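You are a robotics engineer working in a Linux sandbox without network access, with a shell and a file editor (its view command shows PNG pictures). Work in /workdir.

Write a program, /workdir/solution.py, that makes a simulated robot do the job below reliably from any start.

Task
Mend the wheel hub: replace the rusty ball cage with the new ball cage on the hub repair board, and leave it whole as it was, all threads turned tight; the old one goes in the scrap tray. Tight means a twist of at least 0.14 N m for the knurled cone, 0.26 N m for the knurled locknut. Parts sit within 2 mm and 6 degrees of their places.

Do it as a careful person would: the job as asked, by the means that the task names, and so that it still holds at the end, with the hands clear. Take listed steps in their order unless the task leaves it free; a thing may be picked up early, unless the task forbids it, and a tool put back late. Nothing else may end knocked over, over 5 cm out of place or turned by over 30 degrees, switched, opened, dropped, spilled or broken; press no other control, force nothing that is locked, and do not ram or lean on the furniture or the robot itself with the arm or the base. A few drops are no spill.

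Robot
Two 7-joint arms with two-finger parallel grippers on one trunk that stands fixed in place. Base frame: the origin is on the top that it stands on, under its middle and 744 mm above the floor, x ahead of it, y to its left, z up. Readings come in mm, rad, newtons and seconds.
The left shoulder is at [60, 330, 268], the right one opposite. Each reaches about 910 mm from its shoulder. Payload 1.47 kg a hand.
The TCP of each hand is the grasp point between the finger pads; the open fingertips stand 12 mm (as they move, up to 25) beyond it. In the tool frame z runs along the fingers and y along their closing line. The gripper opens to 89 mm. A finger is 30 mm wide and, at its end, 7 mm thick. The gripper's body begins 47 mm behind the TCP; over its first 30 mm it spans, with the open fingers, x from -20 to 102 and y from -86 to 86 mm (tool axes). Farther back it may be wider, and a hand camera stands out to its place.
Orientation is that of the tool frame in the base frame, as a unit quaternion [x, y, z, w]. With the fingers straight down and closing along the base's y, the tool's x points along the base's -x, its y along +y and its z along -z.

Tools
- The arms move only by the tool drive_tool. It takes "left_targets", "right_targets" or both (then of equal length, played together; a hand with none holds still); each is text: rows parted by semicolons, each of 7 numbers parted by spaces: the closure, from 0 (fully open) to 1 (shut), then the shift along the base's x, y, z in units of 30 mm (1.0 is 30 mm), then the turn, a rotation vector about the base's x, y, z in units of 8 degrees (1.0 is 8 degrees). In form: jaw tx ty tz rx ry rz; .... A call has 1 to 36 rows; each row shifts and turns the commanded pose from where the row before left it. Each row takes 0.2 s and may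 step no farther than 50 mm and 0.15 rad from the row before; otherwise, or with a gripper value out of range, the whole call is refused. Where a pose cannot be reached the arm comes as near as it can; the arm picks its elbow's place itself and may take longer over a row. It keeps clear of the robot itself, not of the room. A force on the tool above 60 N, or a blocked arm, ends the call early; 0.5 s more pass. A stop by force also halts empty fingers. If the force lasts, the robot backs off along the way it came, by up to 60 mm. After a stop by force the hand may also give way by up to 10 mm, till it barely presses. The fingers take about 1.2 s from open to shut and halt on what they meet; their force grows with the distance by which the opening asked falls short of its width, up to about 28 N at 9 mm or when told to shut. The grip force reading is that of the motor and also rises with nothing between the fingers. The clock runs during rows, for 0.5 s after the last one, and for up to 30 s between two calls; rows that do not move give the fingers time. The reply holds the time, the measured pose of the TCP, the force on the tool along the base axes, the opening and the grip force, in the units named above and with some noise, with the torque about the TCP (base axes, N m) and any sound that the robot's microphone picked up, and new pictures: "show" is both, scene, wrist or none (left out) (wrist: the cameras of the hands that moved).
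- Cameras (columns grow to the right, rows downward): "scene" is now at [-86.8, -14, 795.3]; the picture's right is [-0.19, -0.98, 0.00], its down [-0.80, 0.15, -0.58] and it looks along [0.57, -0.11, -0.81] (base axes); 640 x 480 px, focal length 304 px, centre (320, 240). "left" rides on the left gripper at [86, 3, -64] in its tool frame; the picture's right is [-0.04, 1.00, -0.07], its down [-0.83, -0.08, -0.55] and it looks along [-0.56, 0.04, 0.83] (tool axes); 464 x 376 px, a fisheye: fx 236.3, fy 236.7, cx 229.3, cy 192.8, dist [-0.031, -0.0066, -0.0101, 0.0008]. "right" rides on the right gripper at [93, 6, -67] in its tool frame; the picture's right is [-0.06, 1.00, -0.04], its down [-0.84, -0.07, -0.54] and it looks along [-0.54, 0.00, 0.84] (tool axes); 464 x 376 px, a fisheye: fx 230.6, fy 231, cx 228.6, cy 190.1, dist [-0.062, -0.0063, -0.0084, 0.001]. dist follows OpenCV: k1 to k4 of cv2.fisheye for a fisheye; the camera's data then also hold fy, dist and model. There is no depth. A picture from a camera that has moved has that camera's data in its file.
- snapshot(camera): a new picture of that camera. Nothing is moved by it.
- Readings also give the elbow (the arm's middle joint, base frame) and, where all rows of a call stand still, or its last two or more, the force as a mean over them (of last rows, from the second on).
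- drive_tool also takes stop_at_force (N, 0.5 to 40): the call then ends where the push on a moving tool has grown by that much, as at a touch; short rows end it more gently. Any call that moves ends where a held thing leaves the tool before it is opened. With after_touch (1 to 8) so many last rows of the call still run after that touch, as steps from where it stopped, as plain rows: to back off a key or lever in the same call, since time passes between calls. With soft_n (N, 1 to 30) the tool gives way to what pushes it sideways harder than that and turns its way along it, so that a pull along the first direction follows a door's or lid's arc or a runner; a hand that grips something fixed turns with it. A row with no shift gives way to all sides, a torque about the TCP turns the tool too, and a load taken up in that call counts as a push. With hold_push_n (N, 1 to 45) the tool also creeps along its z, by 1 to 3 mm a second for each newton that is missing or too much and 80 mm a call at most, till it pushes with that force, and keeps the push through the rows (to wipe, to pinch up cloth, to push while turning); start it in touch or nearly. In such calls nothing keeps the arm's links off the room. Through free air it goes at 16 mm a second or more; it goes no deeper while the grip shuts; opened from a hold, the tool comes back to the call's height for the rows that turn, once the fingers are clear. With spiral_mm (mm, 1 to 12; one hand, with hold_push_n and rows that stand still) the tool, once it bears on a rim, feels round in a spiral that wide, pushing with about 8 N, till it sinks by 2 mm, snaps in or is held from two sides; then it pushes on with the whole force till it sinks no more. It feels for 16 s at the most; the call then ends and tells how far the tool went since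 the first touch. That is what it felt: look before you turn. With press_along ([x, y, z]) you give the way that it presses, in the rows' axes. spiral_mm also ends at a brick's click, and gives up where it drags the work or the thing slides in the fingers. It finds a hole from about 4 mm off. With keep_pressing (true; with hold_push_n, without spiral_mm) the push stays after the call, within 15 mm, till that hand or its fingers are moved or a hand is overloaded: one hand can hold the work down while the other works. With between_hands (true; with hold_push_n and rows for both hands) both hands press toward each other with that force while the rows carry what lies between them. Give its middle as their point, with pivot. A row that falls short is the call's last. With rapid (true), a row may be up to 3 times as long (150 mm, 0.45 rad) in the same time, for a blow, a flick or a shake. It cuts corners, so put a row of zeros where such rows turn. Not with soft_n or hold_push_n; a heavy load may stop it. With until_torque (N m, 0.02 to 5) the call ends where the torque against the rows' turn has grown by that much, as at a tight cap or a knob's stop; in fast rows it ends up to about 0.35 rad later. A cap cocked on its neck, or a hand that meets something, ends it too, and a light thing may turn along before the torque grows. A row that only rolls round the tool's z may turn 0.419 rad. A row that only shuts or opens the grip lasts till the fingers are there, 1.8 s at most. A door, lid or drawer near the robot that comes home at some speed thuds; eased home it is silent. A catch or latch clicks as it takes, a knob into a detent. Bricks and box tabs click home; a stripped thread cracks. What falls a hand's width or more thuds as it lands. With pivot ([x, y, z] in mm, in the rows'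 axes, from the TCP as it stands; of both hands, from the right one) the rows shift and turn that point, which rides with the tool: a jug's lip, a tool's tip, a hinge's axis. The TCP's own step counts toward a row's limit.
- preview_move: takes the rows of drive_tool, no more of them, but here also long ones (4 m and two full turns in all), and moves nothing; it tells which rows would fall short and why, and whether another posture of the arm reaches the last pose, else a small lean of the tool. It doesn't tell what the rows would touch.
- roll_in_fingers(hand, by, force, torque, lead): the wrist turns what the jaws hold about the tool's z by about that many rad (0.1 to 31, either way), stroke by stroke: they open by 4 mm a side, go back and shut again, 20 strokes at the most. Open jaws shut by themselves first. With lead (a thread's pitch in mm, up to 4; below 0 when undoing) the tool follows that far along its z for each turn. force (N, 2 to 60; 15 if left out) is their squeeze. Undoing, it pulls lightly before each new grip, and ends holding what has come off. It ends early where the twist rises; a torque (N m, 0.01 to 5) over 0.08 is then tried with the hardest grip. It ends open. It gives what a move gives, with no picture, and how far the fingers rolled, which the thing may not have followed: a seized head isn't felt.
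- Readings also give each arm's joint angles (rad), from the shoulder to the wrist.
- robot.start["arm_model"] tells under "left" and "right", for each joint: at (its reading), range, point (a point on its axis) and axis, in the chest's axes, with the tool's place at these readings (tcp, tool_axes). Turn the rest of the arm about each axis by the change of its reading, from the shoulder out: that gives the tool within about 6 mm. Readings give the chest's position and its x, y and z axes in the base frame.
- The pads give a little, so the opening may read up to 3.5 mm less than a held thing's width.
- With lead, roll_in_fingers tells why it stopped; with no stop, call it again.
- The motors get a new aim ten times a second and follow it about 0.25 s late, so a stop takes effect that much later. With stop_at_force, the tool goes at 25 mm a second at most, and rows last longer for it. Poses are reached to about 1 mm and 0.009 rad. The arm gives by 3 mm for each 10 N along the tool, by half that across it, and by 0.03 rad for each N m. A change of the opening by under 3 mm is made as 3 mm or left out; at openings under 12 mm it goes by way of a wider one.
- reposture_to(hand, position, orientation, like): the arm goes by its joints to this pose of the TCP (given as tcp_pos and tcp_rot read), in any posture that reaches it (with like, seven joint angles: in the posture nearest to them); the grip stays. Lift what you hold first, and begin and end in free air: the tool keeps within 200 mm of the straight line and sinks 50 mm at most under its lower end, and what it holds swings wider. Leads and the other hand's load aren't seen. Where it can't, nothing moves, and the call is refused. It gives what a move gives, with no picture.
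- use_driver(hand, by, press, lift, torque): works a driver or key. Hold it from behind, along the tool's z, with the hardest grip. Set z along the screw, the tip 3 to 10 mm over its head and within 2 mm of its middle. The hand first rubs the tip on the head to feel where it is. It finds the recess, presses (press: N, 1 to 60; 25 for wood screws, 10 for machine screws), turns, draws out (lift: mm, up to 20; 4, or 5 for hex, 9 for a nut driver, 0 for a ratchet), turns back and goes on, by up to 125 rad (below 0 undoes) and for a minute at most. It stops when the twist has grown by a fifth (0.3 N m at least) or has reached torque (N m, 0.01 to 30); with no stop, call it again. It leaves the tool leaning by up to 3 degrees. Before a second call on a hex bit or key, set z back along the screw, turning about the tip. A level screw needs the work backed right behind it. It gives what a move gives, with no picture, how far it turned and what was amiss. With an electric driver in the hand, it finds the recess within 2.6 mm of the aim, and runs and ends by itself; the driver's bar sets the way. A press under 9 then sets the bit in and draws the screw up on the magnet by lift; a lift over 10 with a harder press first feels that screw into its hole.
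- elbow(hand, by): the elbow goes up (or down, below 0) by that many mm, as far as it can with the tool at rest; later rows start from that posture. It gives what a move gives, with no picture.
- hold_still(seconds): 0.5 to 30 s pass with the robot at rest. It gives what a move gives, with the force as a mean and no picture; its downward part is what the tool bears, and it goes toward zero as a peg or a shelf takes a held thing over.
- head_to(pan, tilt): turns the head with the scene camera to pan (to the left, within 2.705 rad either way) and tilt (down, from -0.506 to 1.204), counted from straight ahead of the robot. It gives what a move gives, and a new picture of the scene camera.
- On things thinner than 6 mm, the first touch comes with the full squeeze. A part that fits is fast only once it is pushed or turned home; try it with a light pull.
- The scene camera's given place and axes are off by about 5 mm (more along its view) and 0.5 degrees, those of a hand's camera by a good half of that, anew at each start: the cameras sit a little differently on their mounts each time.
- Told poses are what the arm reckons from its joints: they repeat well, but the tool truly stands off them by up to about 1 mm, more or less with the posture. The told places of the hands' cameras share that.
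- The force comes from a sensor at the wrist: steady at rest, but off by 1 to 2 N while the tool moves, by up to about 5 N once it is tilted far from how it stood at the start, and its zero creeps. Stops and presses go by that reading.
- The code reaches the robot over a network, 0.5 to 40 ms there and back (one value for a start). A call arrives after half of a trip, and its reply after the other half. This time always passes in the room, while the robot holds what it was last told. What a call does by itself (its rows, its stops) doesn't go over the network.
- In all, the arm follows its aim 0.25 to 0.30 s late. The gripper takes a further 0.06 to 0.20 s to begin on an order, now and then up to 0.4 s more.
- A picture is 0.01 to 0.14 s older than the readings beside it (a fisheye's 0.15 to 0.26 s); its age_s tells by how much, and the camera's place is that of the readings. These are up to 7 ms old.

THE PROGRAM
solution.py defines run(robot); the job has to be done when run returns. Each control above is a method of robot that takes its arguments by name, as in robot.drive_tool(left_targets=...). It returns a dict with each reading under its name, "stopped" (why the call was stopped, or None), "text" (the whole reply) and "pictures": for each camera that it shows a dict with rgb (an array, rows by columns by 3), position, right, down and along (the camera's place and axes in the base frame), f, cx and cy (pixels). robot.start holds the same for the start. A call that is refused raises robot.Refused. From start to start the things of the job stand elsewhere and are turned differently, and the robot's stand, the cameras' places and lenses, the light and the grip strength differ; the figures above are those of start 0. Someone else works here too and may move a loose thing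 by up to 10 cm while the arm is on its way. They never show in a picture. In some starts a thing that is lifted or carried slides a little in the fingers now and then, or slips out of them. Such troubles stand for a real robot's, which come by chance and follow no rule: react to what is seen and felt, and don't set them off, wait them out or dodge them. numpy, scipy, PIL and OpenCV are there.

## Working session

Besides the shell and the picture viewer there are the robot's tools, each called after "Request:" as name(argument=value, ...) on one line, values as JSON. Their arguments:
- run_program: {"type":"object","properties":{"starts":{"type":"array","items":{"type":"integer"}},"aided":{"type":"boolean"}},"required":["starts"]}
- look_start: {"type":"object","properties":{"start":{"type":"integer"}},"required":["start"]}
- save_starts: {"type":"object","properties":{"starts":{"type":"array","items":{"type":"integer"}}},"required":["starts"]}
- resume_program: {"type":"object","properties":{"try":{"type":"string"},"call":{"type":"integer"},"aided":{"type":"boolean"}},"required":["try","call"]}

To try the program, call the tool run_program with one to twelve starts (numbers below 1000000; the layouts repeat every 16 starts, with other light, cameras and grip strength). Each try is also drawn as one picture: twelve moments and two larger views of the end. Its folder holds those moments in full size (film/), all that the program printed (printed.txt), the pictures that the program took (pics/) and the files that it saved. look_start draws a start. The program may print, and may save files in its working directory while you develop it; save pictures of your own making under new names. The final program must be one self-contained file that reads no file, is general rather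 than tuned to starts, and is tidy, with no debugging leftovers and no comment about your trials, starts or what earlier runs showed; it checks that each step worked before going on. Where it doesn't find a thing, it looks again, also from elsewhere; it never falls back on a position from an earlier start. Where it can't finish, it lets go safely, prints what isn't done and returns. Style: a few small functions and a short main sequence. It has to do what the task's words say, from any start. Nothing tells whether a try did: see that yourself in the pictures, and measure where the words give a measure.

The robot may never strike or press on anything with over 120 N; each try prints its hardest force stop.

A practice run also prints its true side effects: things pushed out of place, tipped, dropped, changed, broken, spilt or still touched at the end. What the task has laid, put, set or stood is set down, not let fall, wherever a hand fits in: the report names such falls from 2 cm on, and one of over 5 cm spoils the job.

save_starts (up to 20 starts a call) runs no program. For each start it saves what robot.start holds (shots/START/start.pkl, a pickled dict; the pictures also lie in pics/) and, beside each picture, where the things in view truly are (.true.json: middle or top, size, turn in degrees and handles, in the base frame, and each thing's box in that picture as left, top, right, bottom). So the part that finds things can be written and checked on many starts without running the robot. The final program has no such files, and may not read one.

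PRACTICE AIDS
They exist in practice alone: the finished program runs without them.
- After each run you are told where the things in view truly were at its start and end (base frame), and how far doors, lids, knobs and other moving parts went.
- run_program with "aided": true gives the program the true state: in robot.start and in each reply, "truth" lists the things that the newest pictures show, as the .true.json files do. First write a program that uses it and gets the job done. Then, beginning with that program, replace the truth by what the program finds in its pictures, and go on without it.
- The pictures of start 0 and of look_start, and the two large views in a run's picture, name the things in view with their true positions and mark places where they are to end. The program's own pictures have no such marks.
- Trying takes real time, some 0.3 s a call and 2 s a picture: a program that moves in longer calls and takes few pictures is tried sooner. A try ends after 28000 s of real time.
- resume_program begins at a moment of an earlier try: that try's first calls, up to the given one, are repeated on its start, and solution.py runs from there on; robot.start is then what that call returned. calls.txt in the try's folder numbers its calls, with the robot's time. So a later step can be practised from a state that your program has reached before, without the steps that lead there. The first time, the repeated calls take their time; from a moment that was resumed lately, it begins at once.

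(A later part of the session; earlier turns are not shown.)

View /tmp/m0.png

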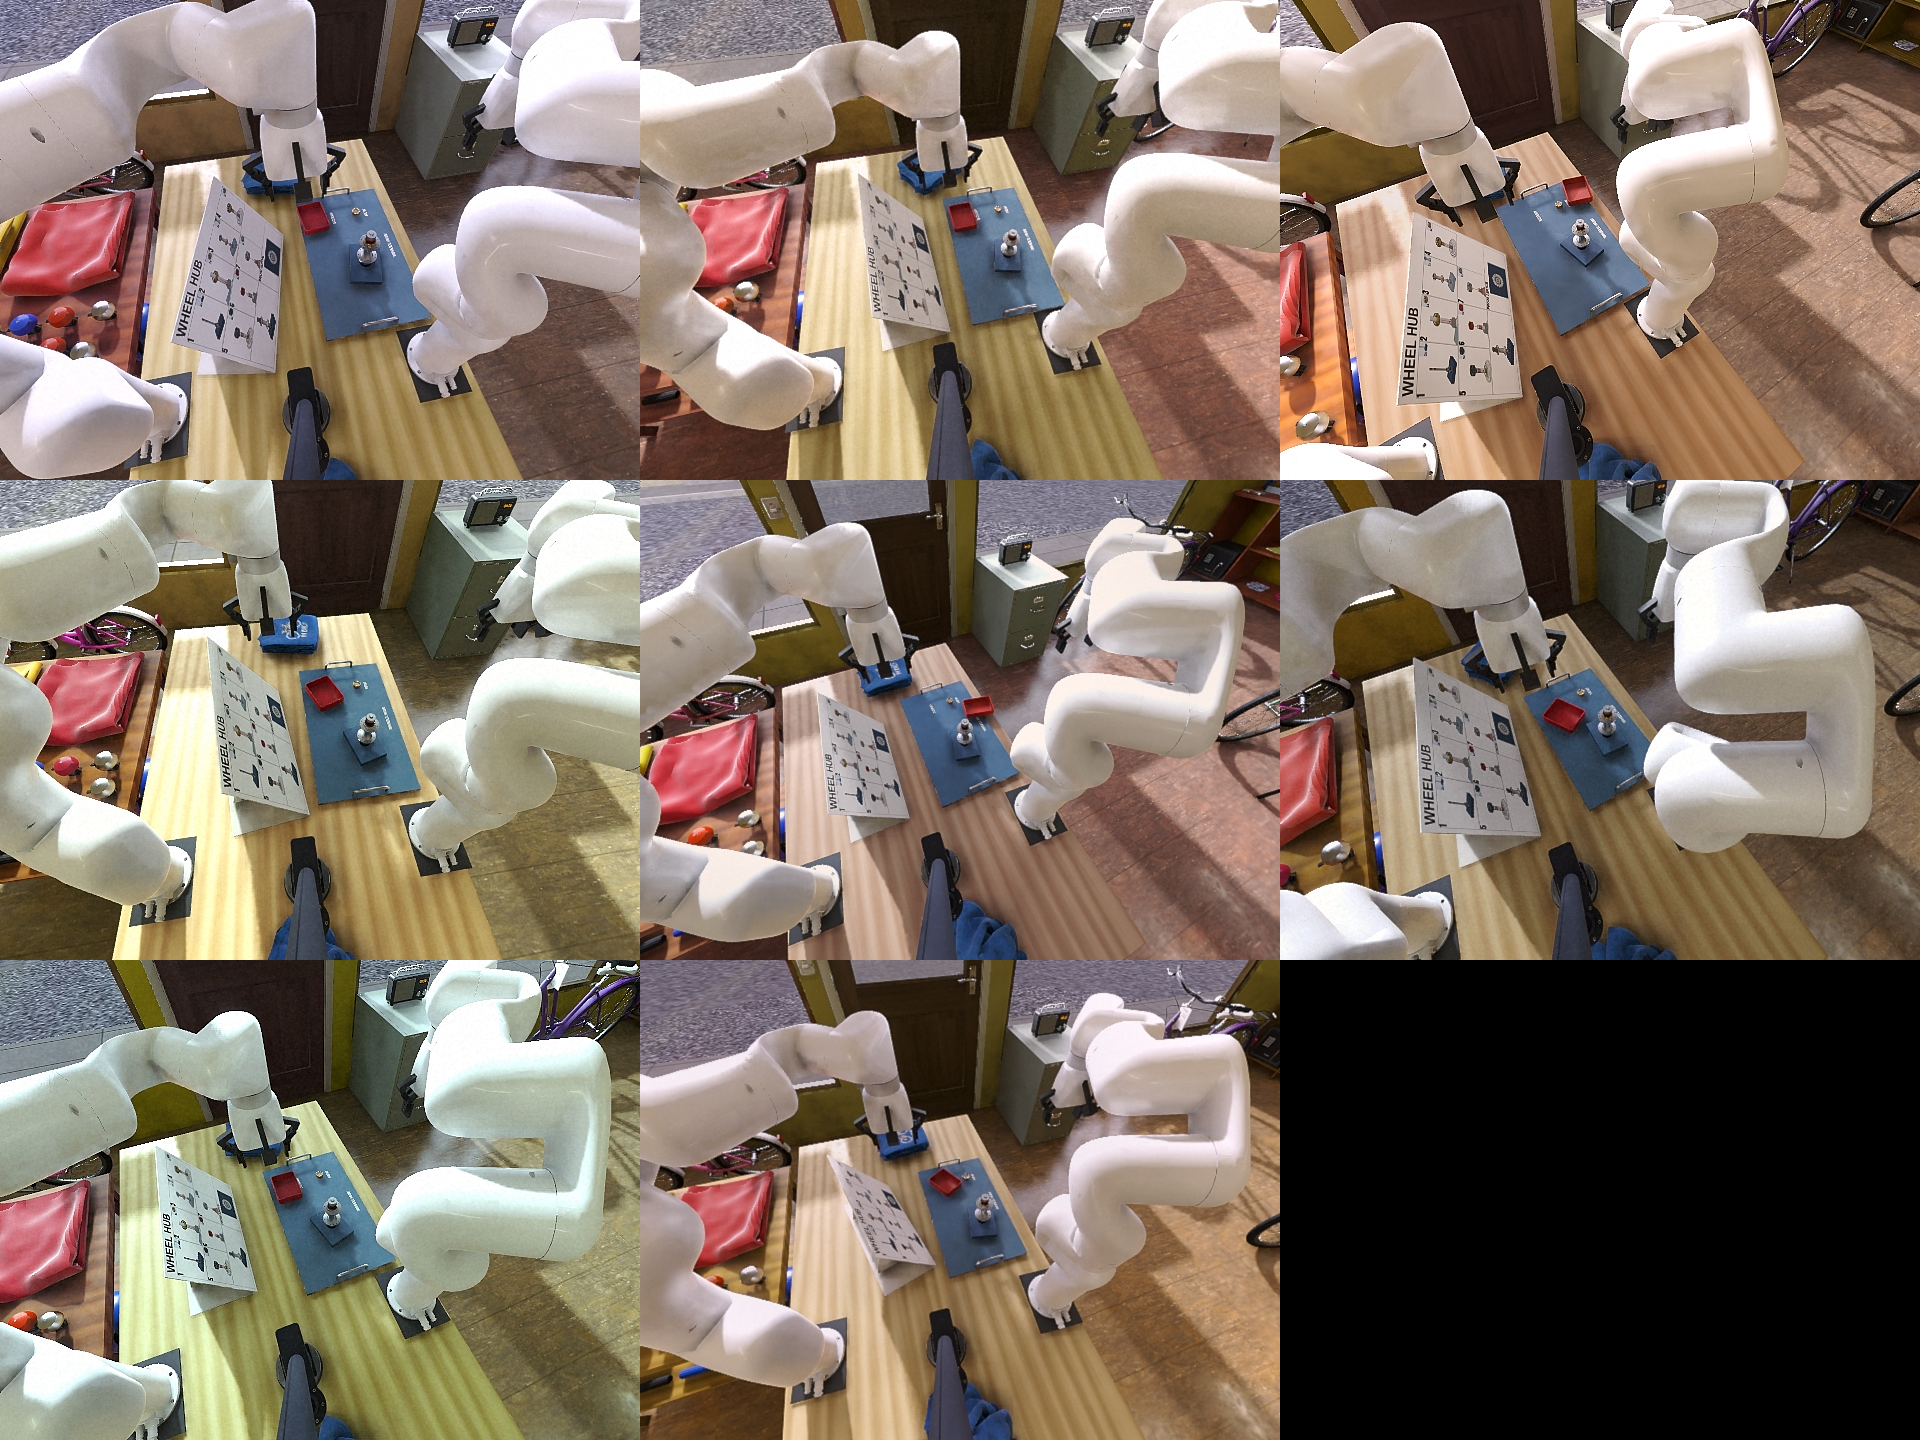

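View /tmp/m1.png

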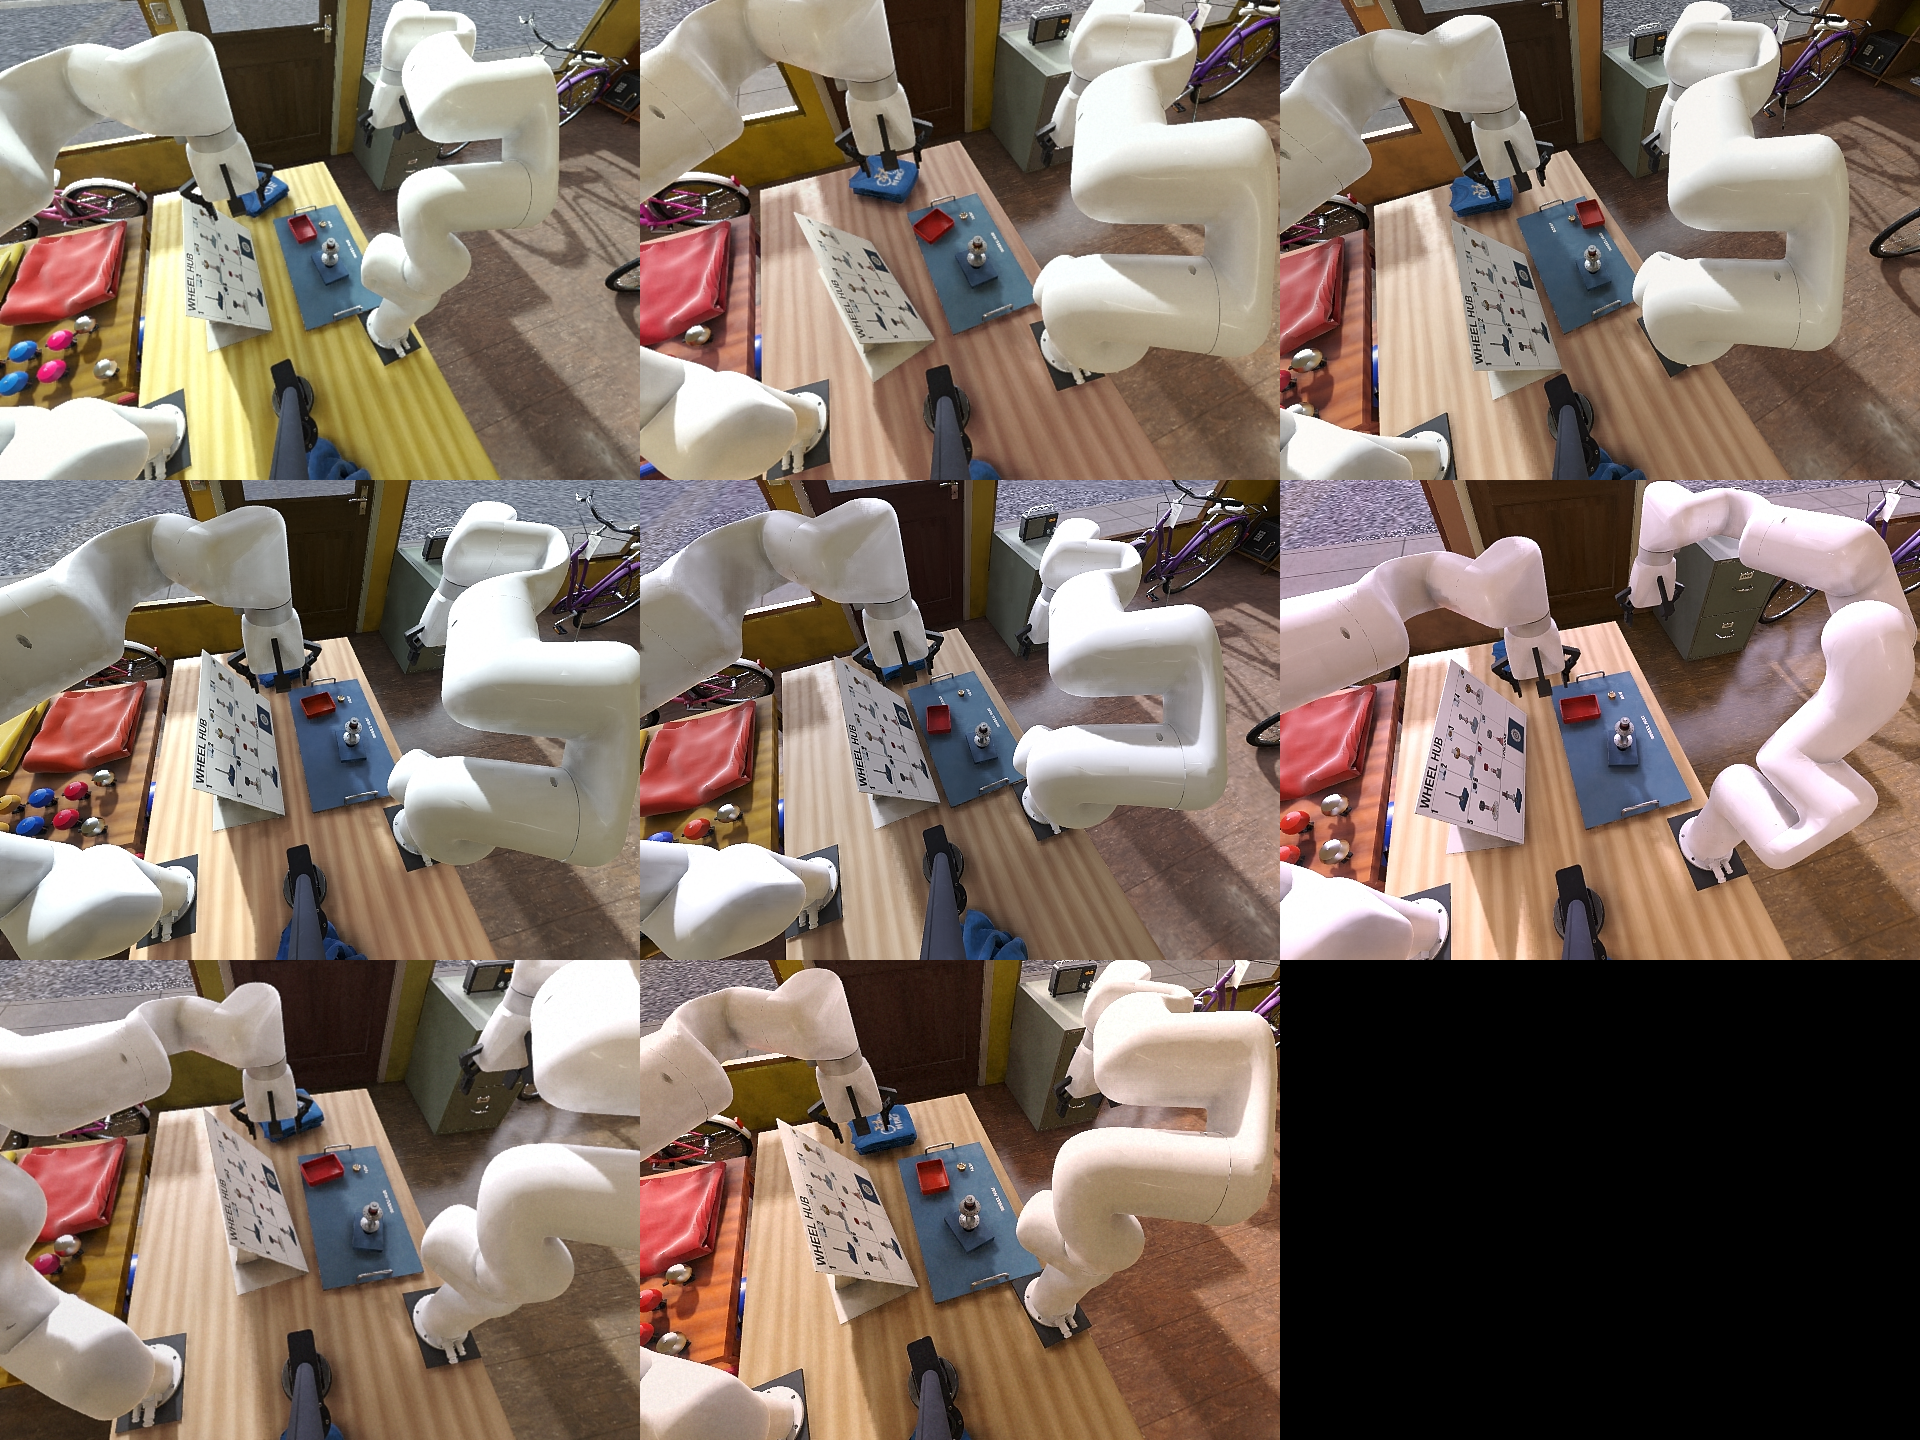

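```bash
mkdir -p /workdir/dev; cd /workdir; cat > dev/base.py <<'EOF'
import pickle
import numpy as np
import cv2
from scipy.spatial.transform import Rotation as Rot

DOWN = Rot.from_quat([0, 1, 0, 0])
def pose(yaw=0.0, pitch=0.0):
    return Rot.from_euler('z', yaw, degrees=True) * Rot.from_euler('y', -pitch, degrees=True) * DOWN

class Hand:
    def __init__(s, robot, side):
        s.robot, s.side = robot, side
        s.r = robot.start
        s.p = np.array(s.r[side + '_tcp_pos'], float)
        s.R = Rot.from_quat(s.r[side + '_tcp_rot'])
        s.jaw = 0.0
    def get(s, k): return np.array(s.r[s.side + '_' + k], float)
    def rows(s, p, R, step=45, turn=0.14):
        d = np.array(p, float) - s.p
        w = (R * s.R.inv()).as_rotvec()
        n = max(1, int(np.ceil(max(np.linalg.norm(d) / step, np.linalg.norm(w) / turn))))
        return [[s.jaw, *(d / n / 30), *(np.degrees(w) / n / 8)]] * n
    def drive(s, rows, **kw):
        for i in range(0, len(rows), 36):
            t = '; '.join(' '.join('%.5f' % v for v in r) for r in rows[i:i + 36])
            s.r = s.robot.drive_tool(**{s.side + '_targets': t}, **kw)
        return s.r
    def go(s, p=None, R=None, jaw=None, step=45, wait=0, **kw):
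        p = s.p if p is None else np.array(p, float)
        R = s.R if R is None else R
        if jaw is not None: s.jaw = jaw
        s.drive(s.rows(p, R, step) + [[s.jaw, 0, 0, 0, 0, 0, 0]] * wait, **kw)
        s.p, s.R = p, R
        if s.r['stopped']:
            s.sync()
        s.log('go %s' % np.round(p, 1))
        return s.r
    def sync(s):
        s.p = s.get('tcp_pos'); s.R = Rot.from_quat(s.get('tcp_rot'))
    def log(s, m):
        e = (Rot.from_quat(s.get('tcp_rot')) * DOWN.inv()).as_euler('ZYX', degrees=True)
        print('%6.1f' % s.r['time'], s.side[0], m, 'at', s.get('tcp_pos'), np.round(e, 1), 'F', s.get('contact_force'), 'T', s.get('torque'), 'gap', s.get('finger_gap'), s.get('grip_force'), s.r['stopped'] or '')
    def snap(s, name, cam=None):
        cam = cam or s.side
        r = s.robot.snapshot(camera=cam)
        pickle.dump(r, open(name + '.pkl', 'wb'))
        return r
EOF
cat dev/base.py > solution.py; cat >> solution.py <<'EOF'

def run(robot):
    T = {}
    for t in robot.start['truth']:
        print(t)
        T.setdefault(t['name'], []).append(t)
    hub = np.array(T['knurled locknut'][0]['centre'])
    new = np.array([t for t in T['ball cage'] if t['centre'][2] < 40][0]['centre'])
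    L, H = Hand(robot, 'left'), Hand(robot, 'right')
    L.go([330, -60, 300], pose(80, 25)); L.snap('leaf0')
    L.go([230, 0, 250], pose(80, 25)); L.snap('leaf1')
    L.go([400, -30, 250], pose(80, 25)); L.snap('leaf2')
    L.go([400, -30, 420], pose(0))
    L.go([320, 250, 420], pose(0))
    H.go(hub + [0, 0, 150], pose(0)); r = H.snap('h0')
    print(r.keys(), r['text'])
    H.go(hub + [0, 0, 50], pose(0)); H.snap('h1')
    H.go(hub + [-45, 0, -10], pose(0)); H.snap('h2')
    H.go(hub + [-45, 0, 100], pose(0))
    H.go(hub + [0, -60, 60], pose(90, 20)); H.snap('h3')
    H.go(hub + [0, -60, 0], pose(90, 45)); H.snap('h4')
    H.go(hub + [0, -60, 100], pose(0))
    H.go(new + [0, 0, 250], pose(0))
    H.go(new + [0, 0, 100], pose(0)); H.snap('n0')
    H.go(new + [0, 0, 100], pose(90))
    H.go(new + [0, 0, 35], pose(90)); H.snap('n1')
    H.go(new + [0, -40, 35], pose(90, 15)); H.snap('n2')
    H.go(new + [0, 0, 100], pose(90))
    for j in (0.3, 0.5, 0.6, 0.7, 0.8, 0.9, 1.0):
        H.go(jaw=j); H.snap('j%d' % (j * 10))
    print(H.r['text'])
EOF
```

```text
(no output)
```

Request:
run_program(starts=[0], aided=true)

```text
start 0: the program ran to its end; ended at 41 s after 43 calls; force stops 0; side effects: none; picture: runs/002_start0/film.png
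truly, at the start (base frame, mm): ball cage middle [547.0, -259.0, 23.0], turned 1.0 degrees; hub shell middle [346.0, -234.0, 98.0], turned -12.0 degrees; ball cage middle [346.0, -234.0, 136.0], turned -12.0 degrees; axle spacer middle [346.0, -234.0, 153.0], turned -12.0 degrees; knurled cone middle [346.0, -234.0, 141.0], turned -12.0 degrees; knurled locknut middle [346.0, -234.0, 163.0], turned 59.0 degrees; overhaul scrap top [547.0, -112.0, 13.0], turned -173.0 degrees; wheel hub leaflet middle [321.0, 121.0, 129.0], turned -10.0 degrees; axle stand middle [346.0, -234.0, 90.0], turned -12.0 degrees; hub repair board middle [401.0, -216.0, 21.0], turned 1.0 degrees; scrap tray middle [547.0, -112.0, 22.0], turned -173.0 degrees
truly, at the end (base frame, mm): ball cage middle [547.0, -259.0, 23.0], turned 1.0 degrees; hub shell middle [346.0, -234.0, 98.0], turned -12.0 degrees; ball cage middle [346.0, -234.0, 136.0], turned -12.0 degrees; axle spacer middle [346.0, -234.0, 153.0], turned -12.0 degrees; knurled cone middle [346.0, -234.0, 141.0], turned -12.0 degrees; knurled locknut middle [346.0, -234.0, 163.0], turned 59.0 degrees; overhaul scrap top [547.0, -112.0, 13.0], turned -173.0 degrees; scrap tray middle [547.0, -112.0, 22.0], turned -173.0 degrees; hub repair board middle [401.0, -216.0, 21.0], turned 1.0 degrees; axle stand middle [346.0, -234.0, 90.0], turned -12.0 degrees; folded blue t-shirt middle [774.0, -13.0, 26.0]; folded blue t-shirt middle [776.0, -7.0, 47.0]; folded blue t-shirt middle [781.0, -7.0, 6.0]; wheel hub leaflet middle [321.0, 121.0, 129.0], turned -10.0 degrees; bicycle bell middle [321.0, 479.0, 44.0], turned 92.0 degrees
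.2 -0.1] F [-0.6  0.  -0.3] T [ 0.01 -0.09  0.01] gap 88.9 0.1 
  27.2 r go [ 547. -259.  123.] at [ 547.3 -259.5  124. ] [-0.   0.1 -0.2] F [ 0.  -0.1 -0.1] T [ 0.02 -0.01  0.01] gap 88.9 0.1 
  30.2 r go [ 547. -259.  123.] at [ 548.  -258.9  124.1] [90.2  0.2  0. ] F [ 0.  -0.3  0.2] T [ 0.06  0.01 -0.01] gap 88.9 0.1 
  31.1 r go [ 547. -259.   58.] at [ 548.3 -259.5   58.6] [90.2  0.2  0.1] F [ 0.   0.  -0.1] T [-0.01 -0.02  0.  ] gap 88.9 0.0 
  32.3 r go [ 547. -299.   58.] at [ 548.  -299.3   58.8] [ 90.  -15.    0.2] F [-0.1 -0.2  0.1] T [ 0.02 -0.01  0.  ] gap 88.9 0.1 
  33.3 r go [ 547. -259.  123.] at [ 547.8 -259.5  123.7] [90.  -0.2  0. ] F [ 0.1 -0.4  0.4] T [ 0.05  0.01 -0.01] gap 88.9 0.0 
  34.6 r go [ 547. -259.  123.] at [ 547.6 -259.2  123.9] [90.  0.  0.] F [ 0.1 -0.3 -0.2] T [0.05 0.01 0.  ] gap 61.9 0.1 
  35.8 r go [ 547. -259.  123.] at [ 547.6 -259.2  123.8] [90.2 -0.   0.2] F [-0.1 -0.3 -0.2] T [ 0.06 -0.01  0.  ] gap 44.1 0.1 
  37.2 r go [ 547. -259.  123.] at [ 547.6 -259.2  123.8] [90.2 -0.   0.2] F [-0.1 -0.2 -0.3] T [ 0.04 -0.02  0.  ] gap 36.0 0.1 
  38.4 r go [ 547. -259.  123.] at [ 547.6 -259.2  123.7] [90.2 -0.   0.2] F [ 0.  -0.3 -0.1] T [ 0.04 -0.01  0.01] gap 26.9 0.0 
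  39.4 r go [ 547. -259.  123.] at [ 547.5 -259.2  123.7] [90.2 -0.   0.2] F [ 0.1 -0.2 -0.2] T [0.03 0.01 0.  ] gap 17.8 0.1 
  40.4 r go [ 547. -259.  123.] at [ 547.5 -259.2  123.6] [90.2 -0.   0.2] F [ 0.2 -0.3 -0.3] T [0.03 0.03 0.  ] gap 8.0 0.3 
  41.4 r go [ 547. -259.  123.] at [ 547.5 -259.2  123.5] [90.2 -0.   0.2] F [ 0.1 -0.4 -0.2] T [ 0.06  0.01 -0.01] gap 0.0 22.6 
time: 41.4
left_tcp_pos: [320.9, 249.5, 419.9]
left_tcp_rot: [0.001, 1.0, -0.001, 0.001]
left_contact_force: [0.7, -0.1, 0.3]
left_mean force: [0.61, -0.05, 0.29]
left_torque: [0.0, 0.11, 0.0]
left_finger_gap: 88.9
left_grip_force: 0.0
left_joint angles: [0.494, -0.634, -0.115, 2.039, -0.068, 1.731, -2.752]
left_elbow: [-52.9, 397.9, 535.2]
right_tcp_pos: [547.5, -259.2, 123.5]
right_tcp_rot: [0.708, -0.706, -0.001, 0.001]
right_contact_force: [0.1, -0.4, -0.2]
right_mean force: [0.03, -0.25, -0.19]
right_torque: [0.06, 0.01, -0.01]
right_finger_gap: 0.0
right_grip_force: 22.6
right_joint angles: [-2.066, -0.363, 2.154, 2.089, 0.393, 0.887, 1.433]
right_elbow: [161.0, -236.0, 532.2]
right joints allow a turn about the tool's z of: [1.92, -4.712]
chest position: [0.1, 0.1, 268.0]
chest axes: [[1.0, 0.0, 0.0], [0.0, 1.0, 0.0], [0.0, 0.0, 1.0]]
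head pan, tilt: [-0.188, 0.953]
```

```bash
cd /workdir; ls -R runs/002_start0 | head -90; cut -c1-260 runs/002_start0/printed.txt | head -60; head -5 runs/002_start0/calls.txt | cut -c1-300
```

```text
runs/002_start0:
calls.txt
film
film.png
h0.pkl
h1.pkl
h2.pkl
h3.pkl
h4.pkl
j10.pkl
j3.pkl
j5.pkl
j6.pkl
j7.pkl
j8.pkl
j9.pkl
leaf0.pkl
leaf1.pkl
leaf2.pkl
n0.pkl
n1.pkl
n2.pkl
pics
printed.txt
solution.py

runs/002_start0/film:
00_0s.png
01_5s.png
02_5s.png
03_11s.png
04_16s.png
05_24s.png
06_24s.png
07_30s.png
08_36s.png
09_41s.png
10_41s.png
11_41s.png

runs/002_start0/pics:
000_left.json
000_left.png
000_right.json
000_right.png
000_scene.json
000_scene.png
002_left.json
002_left.png
004_left.json
004_left.png
007_left.json
007_left.png
012_right.json
012_right.png
014_right.json
014_right.png
016_right.json
016_right.png
020_right.json
020_right.png
022_right.json
022_right.png
027_right.json
027_right.png
031_right.json
031_right.png
033_right.json
033_right.png
036_right.json
036_right.png
039_right.json
039_right.png
041_right.json
041_right.png
043_right.json
043_right.png
045_right.json
045_right.png
047_right.json
047_right.png
050_right.json
050_right.png
{'name': 'ball cage', 'centre': [547.0, -259.0, 23.0], 'size': [28.0, 28.0, 8.0], 'yaw': 1.0, 'tilt': 0, 'foot_top_z': [19.0, 27.0]}
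{'name': 'hub shell', 'centre': [346.0, -234.0, 98.0], 'size': [56.0, 56.0, 78.0], 'yaw': -12.0, 'tilt': 0, 'foot_top_z': [59.0, 137.0]}
{'name': 'ball cage', 'centre': [346.0, -234.0, 136.0], 'size': [28.0, 28.0, 8.0], 'yaw': -12.0, 'tilt': 0, 'foot_top_z': [132.0, 139.0]}
{'name': 'axle spacer', 'centre': [346.0, -234.0, 153.0], 'size': [19.0, 19.0, 9.0], 'yaw': -12.0, 'tilt': 0, 'foot_top_z': [149.0, 158.0]}
{'name': 'knurled cone', 'centre': [346.0, -234.0, 141.0], 'size': [27.0, 27.0, 15.0], 'yaw': -12.0, 'tilt': 0, 'foot_top_z': [134.0, 149.0]}
{'name': 'knurled locknut', 'centre': [346.0, -234.0, 163.0], 'size': [26.0, 26.0, 9.0], 'yaw': 59.0, 'tilt': 0, 'foot_top_z': [159.0, 168.0]}
{'name': 'overhaul scrap', 'top': [547.0, -112.0, 13.0], 'size': [105.0, 78.0], 'yaw': -173.0}
{'name': 'wheel hub leaflet', 'centre': [321.0, 121.0, 129.0], 'size': [419.0, 192.0, 265.0], 'yaw': -10.0, 'tilt': 0, 'foot_top_z': [-4.0, 261.0]}
{'name': 'axle stand', 'centre': [346.0, -234.0, 90.0], 'size': [129.0, 91.0, 163.0], 'yaw': -12.0, 'tilt': 0, 'foot_top_z': [9.0, 172.0]}
{'name': 'hub repair board', 'centre': [401.0, -216.0, 21.0], 'size': [496.0, 289.0, 49.0], 'yaw': 1.0, 'tilt': 0, 'foot_top_z': [-4.0, 45.0]}
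{'name': 'scrap tray', 'centre': [547.0, -112.0, 22.0], 'size': [111.0, 84.0, 26.0], 'yaw': -173.0, 'tilt': 0, 'foot_top_z': [9.0, 35.0]}
   2.8 l go [330. -60. 300.] at [329.8 -60.1 300.2] [ 80.3 -24.9  -0.3] F [ 0.  -0.1  0.7] T [-0.03  0.    0.01] gap 88.9 0.1 
   4.1 l go [230.   0. 250.] at [229.6   0.9 249.7] [ 80.  -25.   -0.3] F [ 0.4 -0.1  0.3] T [0.   0.05 0.03] gap 88.9 0.1 
   5.5 l go [400. -30. 250.] at [400.1 -29.4 250.1] [ 80.  -24.8  -0. ] F [-0.3  0.1  0.3] T [-0.04 -0.05 -0.02] gap 88.9 0.1 
   8.3 l go [400. -30. 420.] at [400.  -29.3 419.6] [-0.2 -0.1 -0.1] F [0.  0.  0.4] T [ 0.   -0.01  0.  ] gap 88.9 0.0 
  11.0 l go [320. 250. 420.] at [320.9 249.4 419.7] [-0.1 -0.  -0.1] F [0.4 0.1 0.3] T [-0.03  0.06  0.  ] gap 88.9 0.2 
  13.1 r go [ 346. -234.  313.] at [ 346.  -233.7  313.3] [0. 0. 0.] F [-0.1 -0.3  0.5] T [ 0.05 -0.03  0.  ] gap 88.9 0.0 
dict_keys(['stopped', 'text', 'taken', 'truth', 'pictures']) taken
  14.3 r go [ 346. -234.  213.] at [ 346.2 -233.9  213.3] [0.  0.1 0. ] F [-0.3 -0.2  0.2] T [ 0.02 -0.05  0.  ] gap 88.9 0.0 
  15.3 r go [ 301. -234.  153.] at [ 301.5 -234.3  153.5] [0. 0. 0.] F [-0.3 -0.2  0.3] T [ 0.04 -0.03  0.01] gap 88.9 0.2 
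  16.5 r go [ 301. -234.  263.] at [ 300.9 -234.6  263.3] [-0.  -0.1  0.1] F [ 0.  -0.5  0. ] T [ 0.08  0.   -0.01] gap 88.9 0.1 
  19.4 r go [ 346. -294.  223.] at [ 347.2 -294.   224. ] [ 90.3 -20.1  -0.1] F [ 0.1 -0.3  0.2] T [0.02 0.02 0.  ] gap 88.9 0.0 
  20.8 r go [ 346. -294.  163.] at [ 347.  -293.7  164.2] [ 90.  -45.    0.1] F [ 0.1 -0.2  0.2] T [-0.03  0.02  0.  ] gap 88.9 0.1 
  24.0 r go [ 346. -294.  263.] at [ 346.6 -293.8  264.2] [-0.1 -0.2 -0.2] F [ 0.3 -0.2  0.3] T [ 0.03  0.05 -0.01] gap 88.9 0.0 
  25.7 r go [ 547. -259.  273.] at [ 548.3 -258.4  274.6] [ 0.1  0.2 -0.1] F [-0.6  0.  -0.3] T [ 0.01 -0.09  0.01] gap 88.9 0.1 
  27.2 r go [ 547. -259.  123.] at [ 547.3 -259.5  124. ] [-0.   0.1 -0.2] F [ 0.  -0.1 -0.1] T [ 0.02 -0.01  0.01] gap 88.9 0.1 
  30.2 r go [ 547. -259.  123.] at [ 548.  -258.9  124.1] [90.2  0.2  0. ] F [ 0.  -0.3  0.2] T [ 0.06  0.01 -0.01] gap 88.9 0.1 
  31.1 r go [ 547. -259.   58.] at [ 548.3 -259.5   58.6] [90.2  0.2  0.1] F [ 0.   0.  -0.1] T [-0.01 -0.02  0.  ] gap 88.9 0.0 
  32.3 r go [ 547. -299.   58.] at [ 548.  -299.3   58.8] [ 90.  -15.    0.2] F [-0.1 -0.2  0.1] T [ 0.02 -0.01  0.  ] gap 88.9 0.1 
  33.3 r go [ 547. -259.  123.] at [ 547.8 -259.5  123.7] [90.  -0.2  0. ] F [ 0.1 -0.4  0.4] T [ 0.05  0.01 -0.01] gap 88.9 0.0 
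  34.6 r go [ 547. -259.  123.] at [ 547.6 -259.2  123.9] [90.  0.  0.] F [ 0.1 -0.3 -0.2] T [0.05 0.01 0.  ] gap 61.9 0.1 
  35.8 r go [ 547. -259.  123.] at [ 547.6 -259.2  123.8] [90.2 -0.   0.2] F [-0.1 -0.3 -0.2] T [ 0.06 -0.01  0.  ] gap 44.1 0.1 
  37.2 r go [ 547. -259.  123.] at [ 547.6 -259.2  123.8] [90.2 -0.   0.2] F [-0.1 -0.2 -0.3] T [ 0.04 -0.02  0.  ] gap 36.0 0.1 
  38.4 r go [ 547. -259.  123.] at [ 547.6 -259.2  123.7] [90.2 -0.   0.2] F [ 0.  -0.3 -0.1] T [ 0.04 -0.01  0.01] gap 26.9 0.0 
  39.4 r go [ 547. -259.  123.] at [ 547.5 -259.2  123.7] [90.2 -0.   0.2] F [ 0.1 -0.2 -0.2] T [0.03 0.01 0.  ] gap 17.8 0.1 
  40.4 r go [ 547. -259.  123.] at [ 547.5 -259.2  123.6] [90.2 -0.   0.2] F [ 0.2 -0.3 -0.3] T [0.03 0.03 0.  ] gap 8.0 0.3 
  41.4 r go [ 547. -259.  123.] at [ 547.5 -259.2  123.5] [90.2 -0.   0.2] F [ 0.1 -0.4 -0.2] T [ 0.06  0.01 -0.01] gap 0.0 22.6 
time: 41.4
left_tcp_pos: [320.9, 249.5, 419.9]
left_tcp_rot: [0.001, 1.0, -0.001, 0.001]
left_contact_force: [0.7, -0.1, 0.3]
left_mean force: [0.61, -0.05, 0.29]
left_torque: [0.0, 0.11, 0.0]
left_finger_gap: 88.9
left_grip_force: 0.0
left_joint angles: [0.494, -0.634, -0.115, 2.039, -0.068, 1.731, -2.752]
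left_elbow: [-52.9, 397.9, 535.2]
right_tcp_pos: [547.5, -259.2, 123.5]
right_tcp_rot: [0.708, -0.706, -0.001, 0.001]
right_contact_force: [0.1, -0.4, -0.2]
right_mean force: [0.03, -0.25, -0.19]
right_torque: [0.06, 0.01, -0.01]
right_finger_gap: 0.0
right_grip_force: 22.6
right_joint angles: [-2.066, -0.363, 2.154, 2.089, 0.393, 0.887, 1.433]
right_elbow: [161.0, -236.0, 532.2]
right joints allow a turn about the tool's z of: [1.92, -4.712]
chest position: [0.1, 0.1, 268.0]
chest axes: [[1.0, 0.0, 0.0], [0.0, 1.0, 0.0], [0.0, 0.0, 1.0]]
head pan, tilt: [-0.188, 0.953]
1 2.8 s drive_tool
2 2.8 s snapshot
3 4.1 s drive_tool
4 4.1 s snapshot
5 5.5 s drive_tool
```

```bash
cd /workdir; cat > dev/mont.py <<'EOF'
import sys, pickle, numpy as np, cv2
def load(f):
    if f.endswith('.pkl'):
        d = pickle.load(open(f, 'rb'))
        return list(d['pictures'].values())[0]['rgb'][:, :, ::-1]
    return cv2.imread(f)
def mont(ims, cols, out):
    h = max(i.shape[0] for i in ims); w = max(i.shape[1] for i in ims)
    rows = -(-len(ims) // cols)
    M = np.zeros((rows * h, cols * w, 3), np.uint8)
    for k, i in enumerate(ims):
        M[(k // cols) * h:(k // cols) * h + i.shape[0], (k % cols) * w:(k % cols) * w + i.shape[1]] = i
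    cv2.imwrite(out, M)
if __name__ == '__main__':
    out, cols, sc = sys.argv[1], int(sys.argv[2]), float(sys.argv[3])
    ims = []
    for f in sys.argv[4:]:
        box = None
        if ':' in f:
            f, b = f.split(':'); box = list(map(int, b.split(',')))
        i = load(f)
        if box: i = i[box[1]:box[3], box[0]:box[2]]
        ims.append(cv2.resize(np.ascontiguousarray(i), None, fx=sc, fy=sc, interpolation=cv2.INTER_CUBIC))
    mont(ims, cols, out)
EOF
R=runs/002_start0; python3 dev/mont.py /tmp/a.png 2 2 $R/leaf1.pkl $R/leaf2.pkl;  python3 dev/mont.py /tmp/b.png 3 1.3 $R/h0.pkl $R/h1.pkl $R/h2.pkl $R/h4.pkl $R/n0.pkl $R/n2.pkl
```

```text
(no output)
```

View /tmp/a.png

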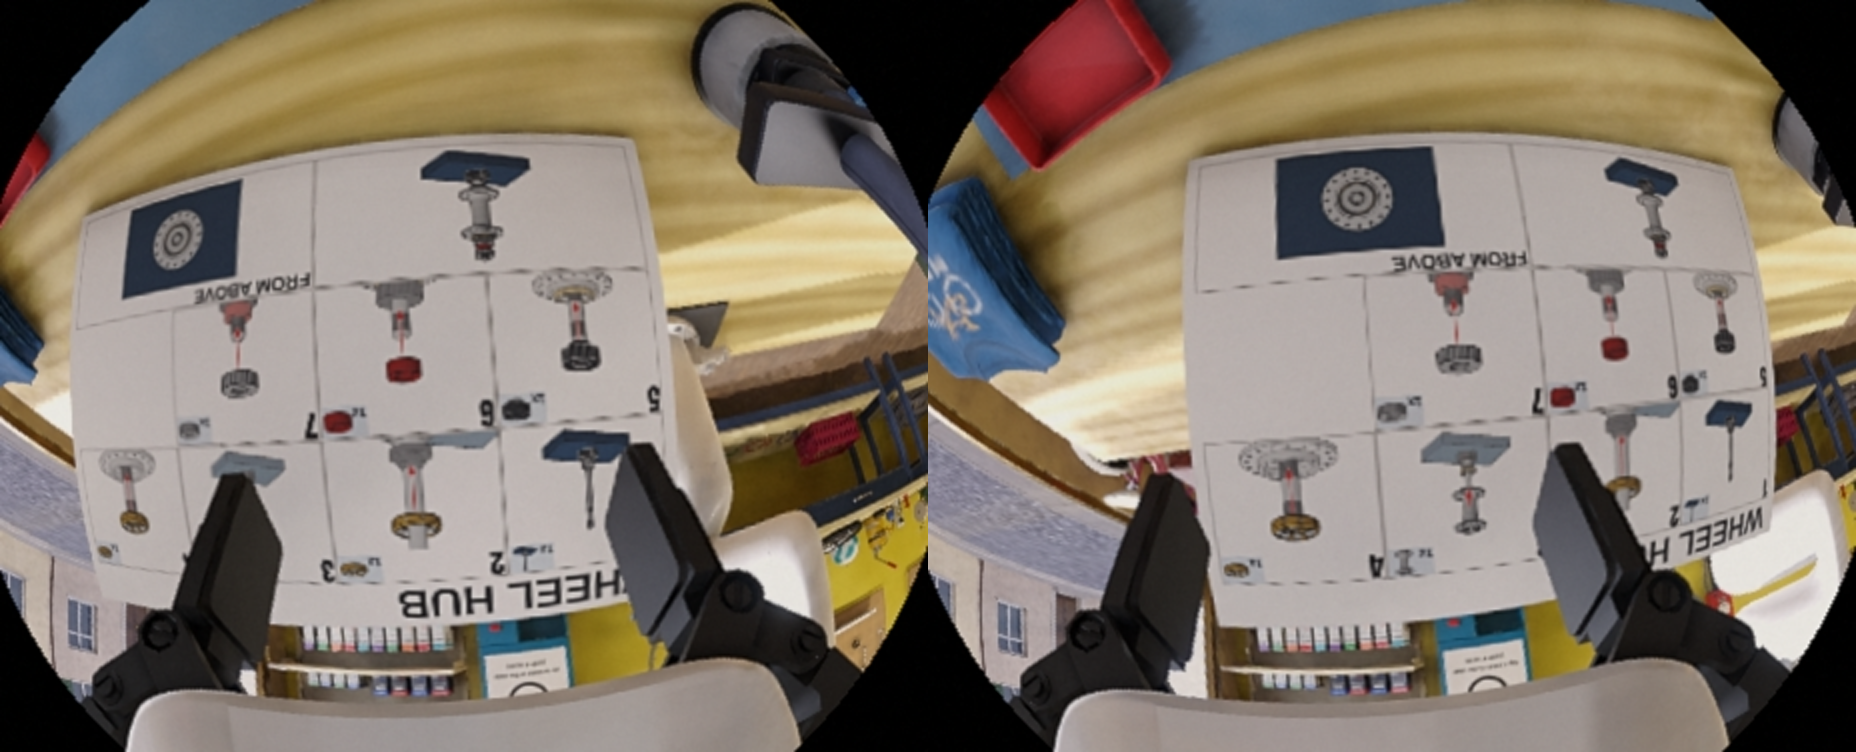

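View /tmp/b.png

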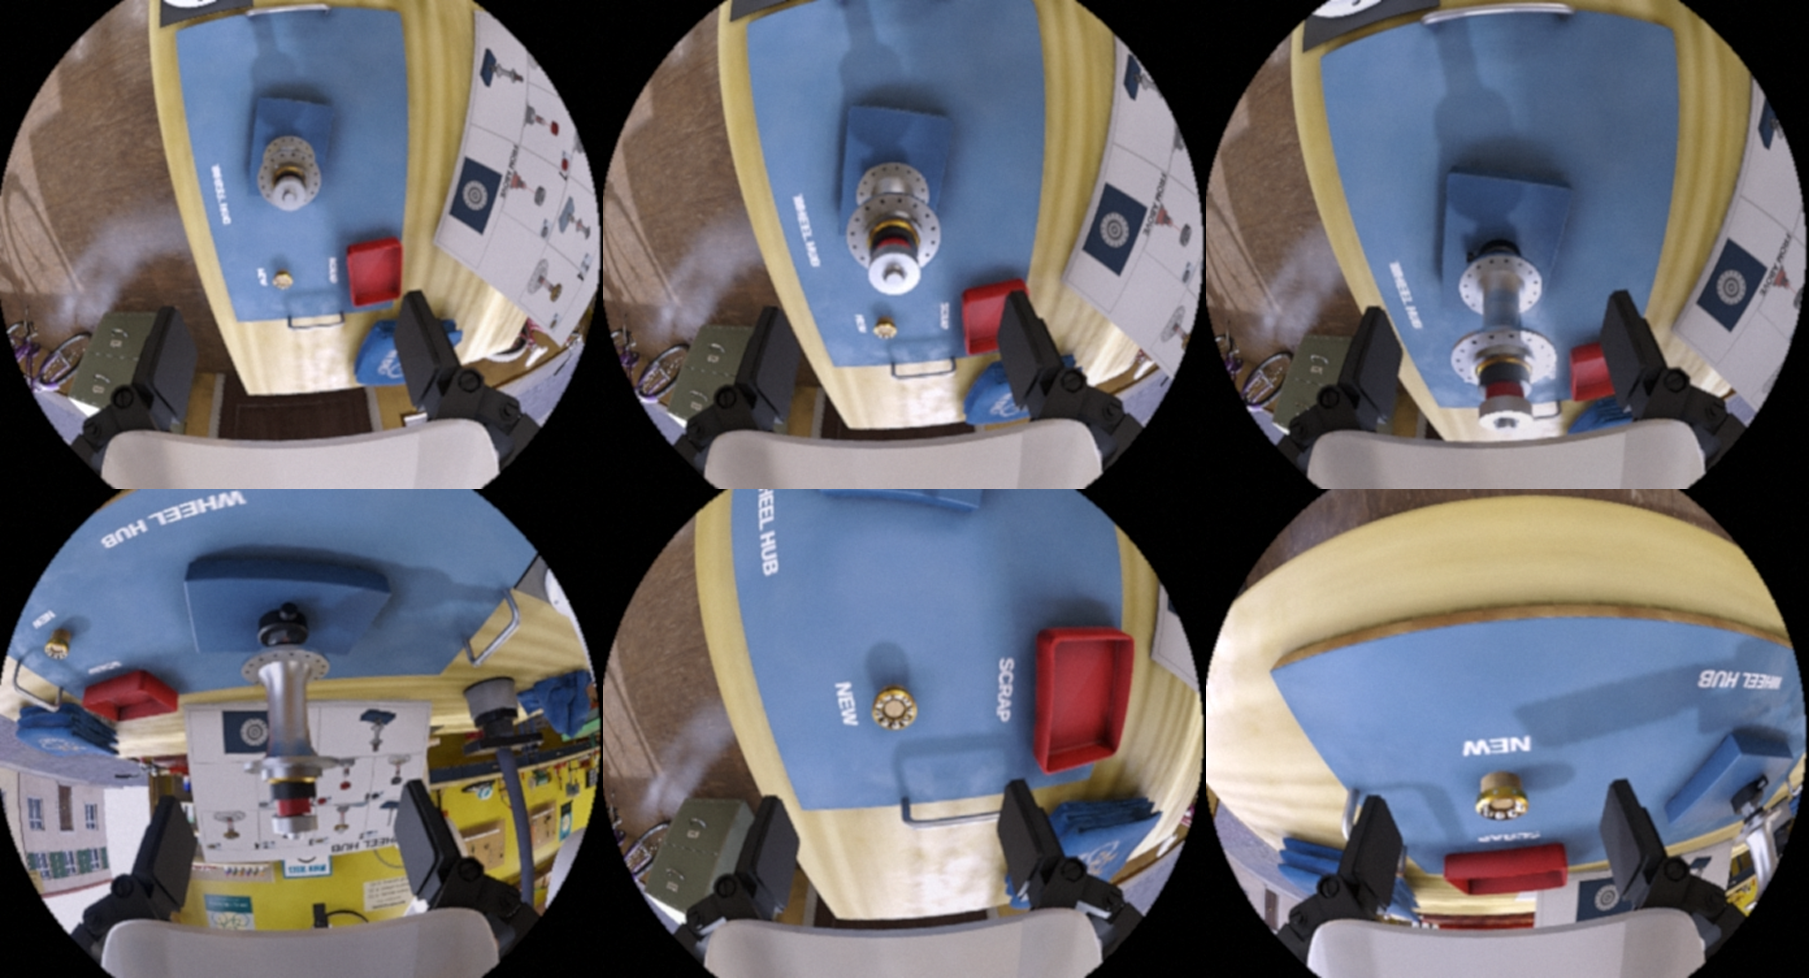

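```bash
cd /workdir; R=runs/002_start0; python3 dev/mont.py /tmp/a.png 4 4 $R/h4.pkl:165,70,280,280 $R/h2.pkl:170,150,285,350  $R/h1.pkl:165,100,280,250 $R/n2.pkl:170,180,285,290; python3 -c "
import cv2
i=cv2.imread('/tmp/a.png'); cv2.imwrite('/tmp/a.png',i[::-1,::-1])
import pickle
d=pickle.load(open('$R/h4.pkl','rb'))
for t in d['truth']: print(t)
print(d['text'], d['taken'])
"
```

```text
{'name': 'ball cage', 'centre': [547.0, -259.0, 23.0], 'size': [28.0, 28.0, 8.0], 'yaw': 1.0, 'tilt': 0, 'foot_top_z': [19.0, 27.0]}
{'name': 'hub shell', 'centre': [346.0, -234.0, 98.0], 'size': [56.0, 56.0, 78.0], 'yaw': -12.0, 'tilt': 0, 'foot_top_z': [59.0, 137.0]}
{'name': 'ball cage', 'centre': [346.0, -234.0, 136.0], 'size': [28.0, 28.0, 8.0], 'yaw': -12.0, 'tilt': 0, 'foot_top_z': [132.0, 139.0]}
{'name': 'axle spacer', 'centre': [346.0, -234.0, 153.0], 'size': [19.0, 19.0, 9.0], 'yaw': -12.0, 'tilt': 0, 'foot_top_z': [149.0, 158.0]}
{'name': 'knurled cone', 'centre': [346.0, -234.0, 141.0], 'size': [27.0, 27.0, 15.0], 'yaw': -12.0, 'tilt': 0, 'foot_top_z': [134.0, 149.0]}
{'name': 'knurled locknut', 'centre': [346.0, -234.0, 163.0], 'size': [26.0, 26.0, 9.0], 'yaw': 59.0, 'tilt': 0, 'foot_top_z': [159.0, 168.0]}
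{'name': 'overhaul scrap', 'top': [547.0, -112.0, 13.0], 'size': [105.0, 78.0], 'yaw': -173.0}
{'name': 'axle stand', 'centre': [346.0, -234.0, 90.0], 'size': [129.0, 91.0, 163.0], 'yaw': -12.0, 'tilt': 0, 'foot_top_z': [9.0, 172.0]}
{'name': 'hub repair board', 'centre': [401.0, -216.0, 21.0], 'size': [496.0, 289.0, 49.0], 'yaw': 1.0, 'tilt': 0, 'foot_top_z': [-4.0, 45.0]}
{'name': 'scrap tray', 'centre': [547.0, -112.0, 22.0], 'size': [111.0, 84.0, 26.0], 'yaw': -173.0, 'tilt': 0, 'foot_top_z': [9.0, 35.0]}
{'name': 'wheel hub leaflet', 'centre': [321.0, 121.0, 129.0], 'size': [419.0, 192.0, 265.0], 'yaw': -10.0, 'tilt': 0, 'foot_top_z': [-4.0, 261.0]}
{'name': 'bicycle bell', 'centre': [321.0, 479.0, 44.0], 'size': [52.0, 52.0, 55.0], 'yaw': 92.0, 'tilt': 0, 'foot_top_z': [16.0, 71.0]}
taken 
```

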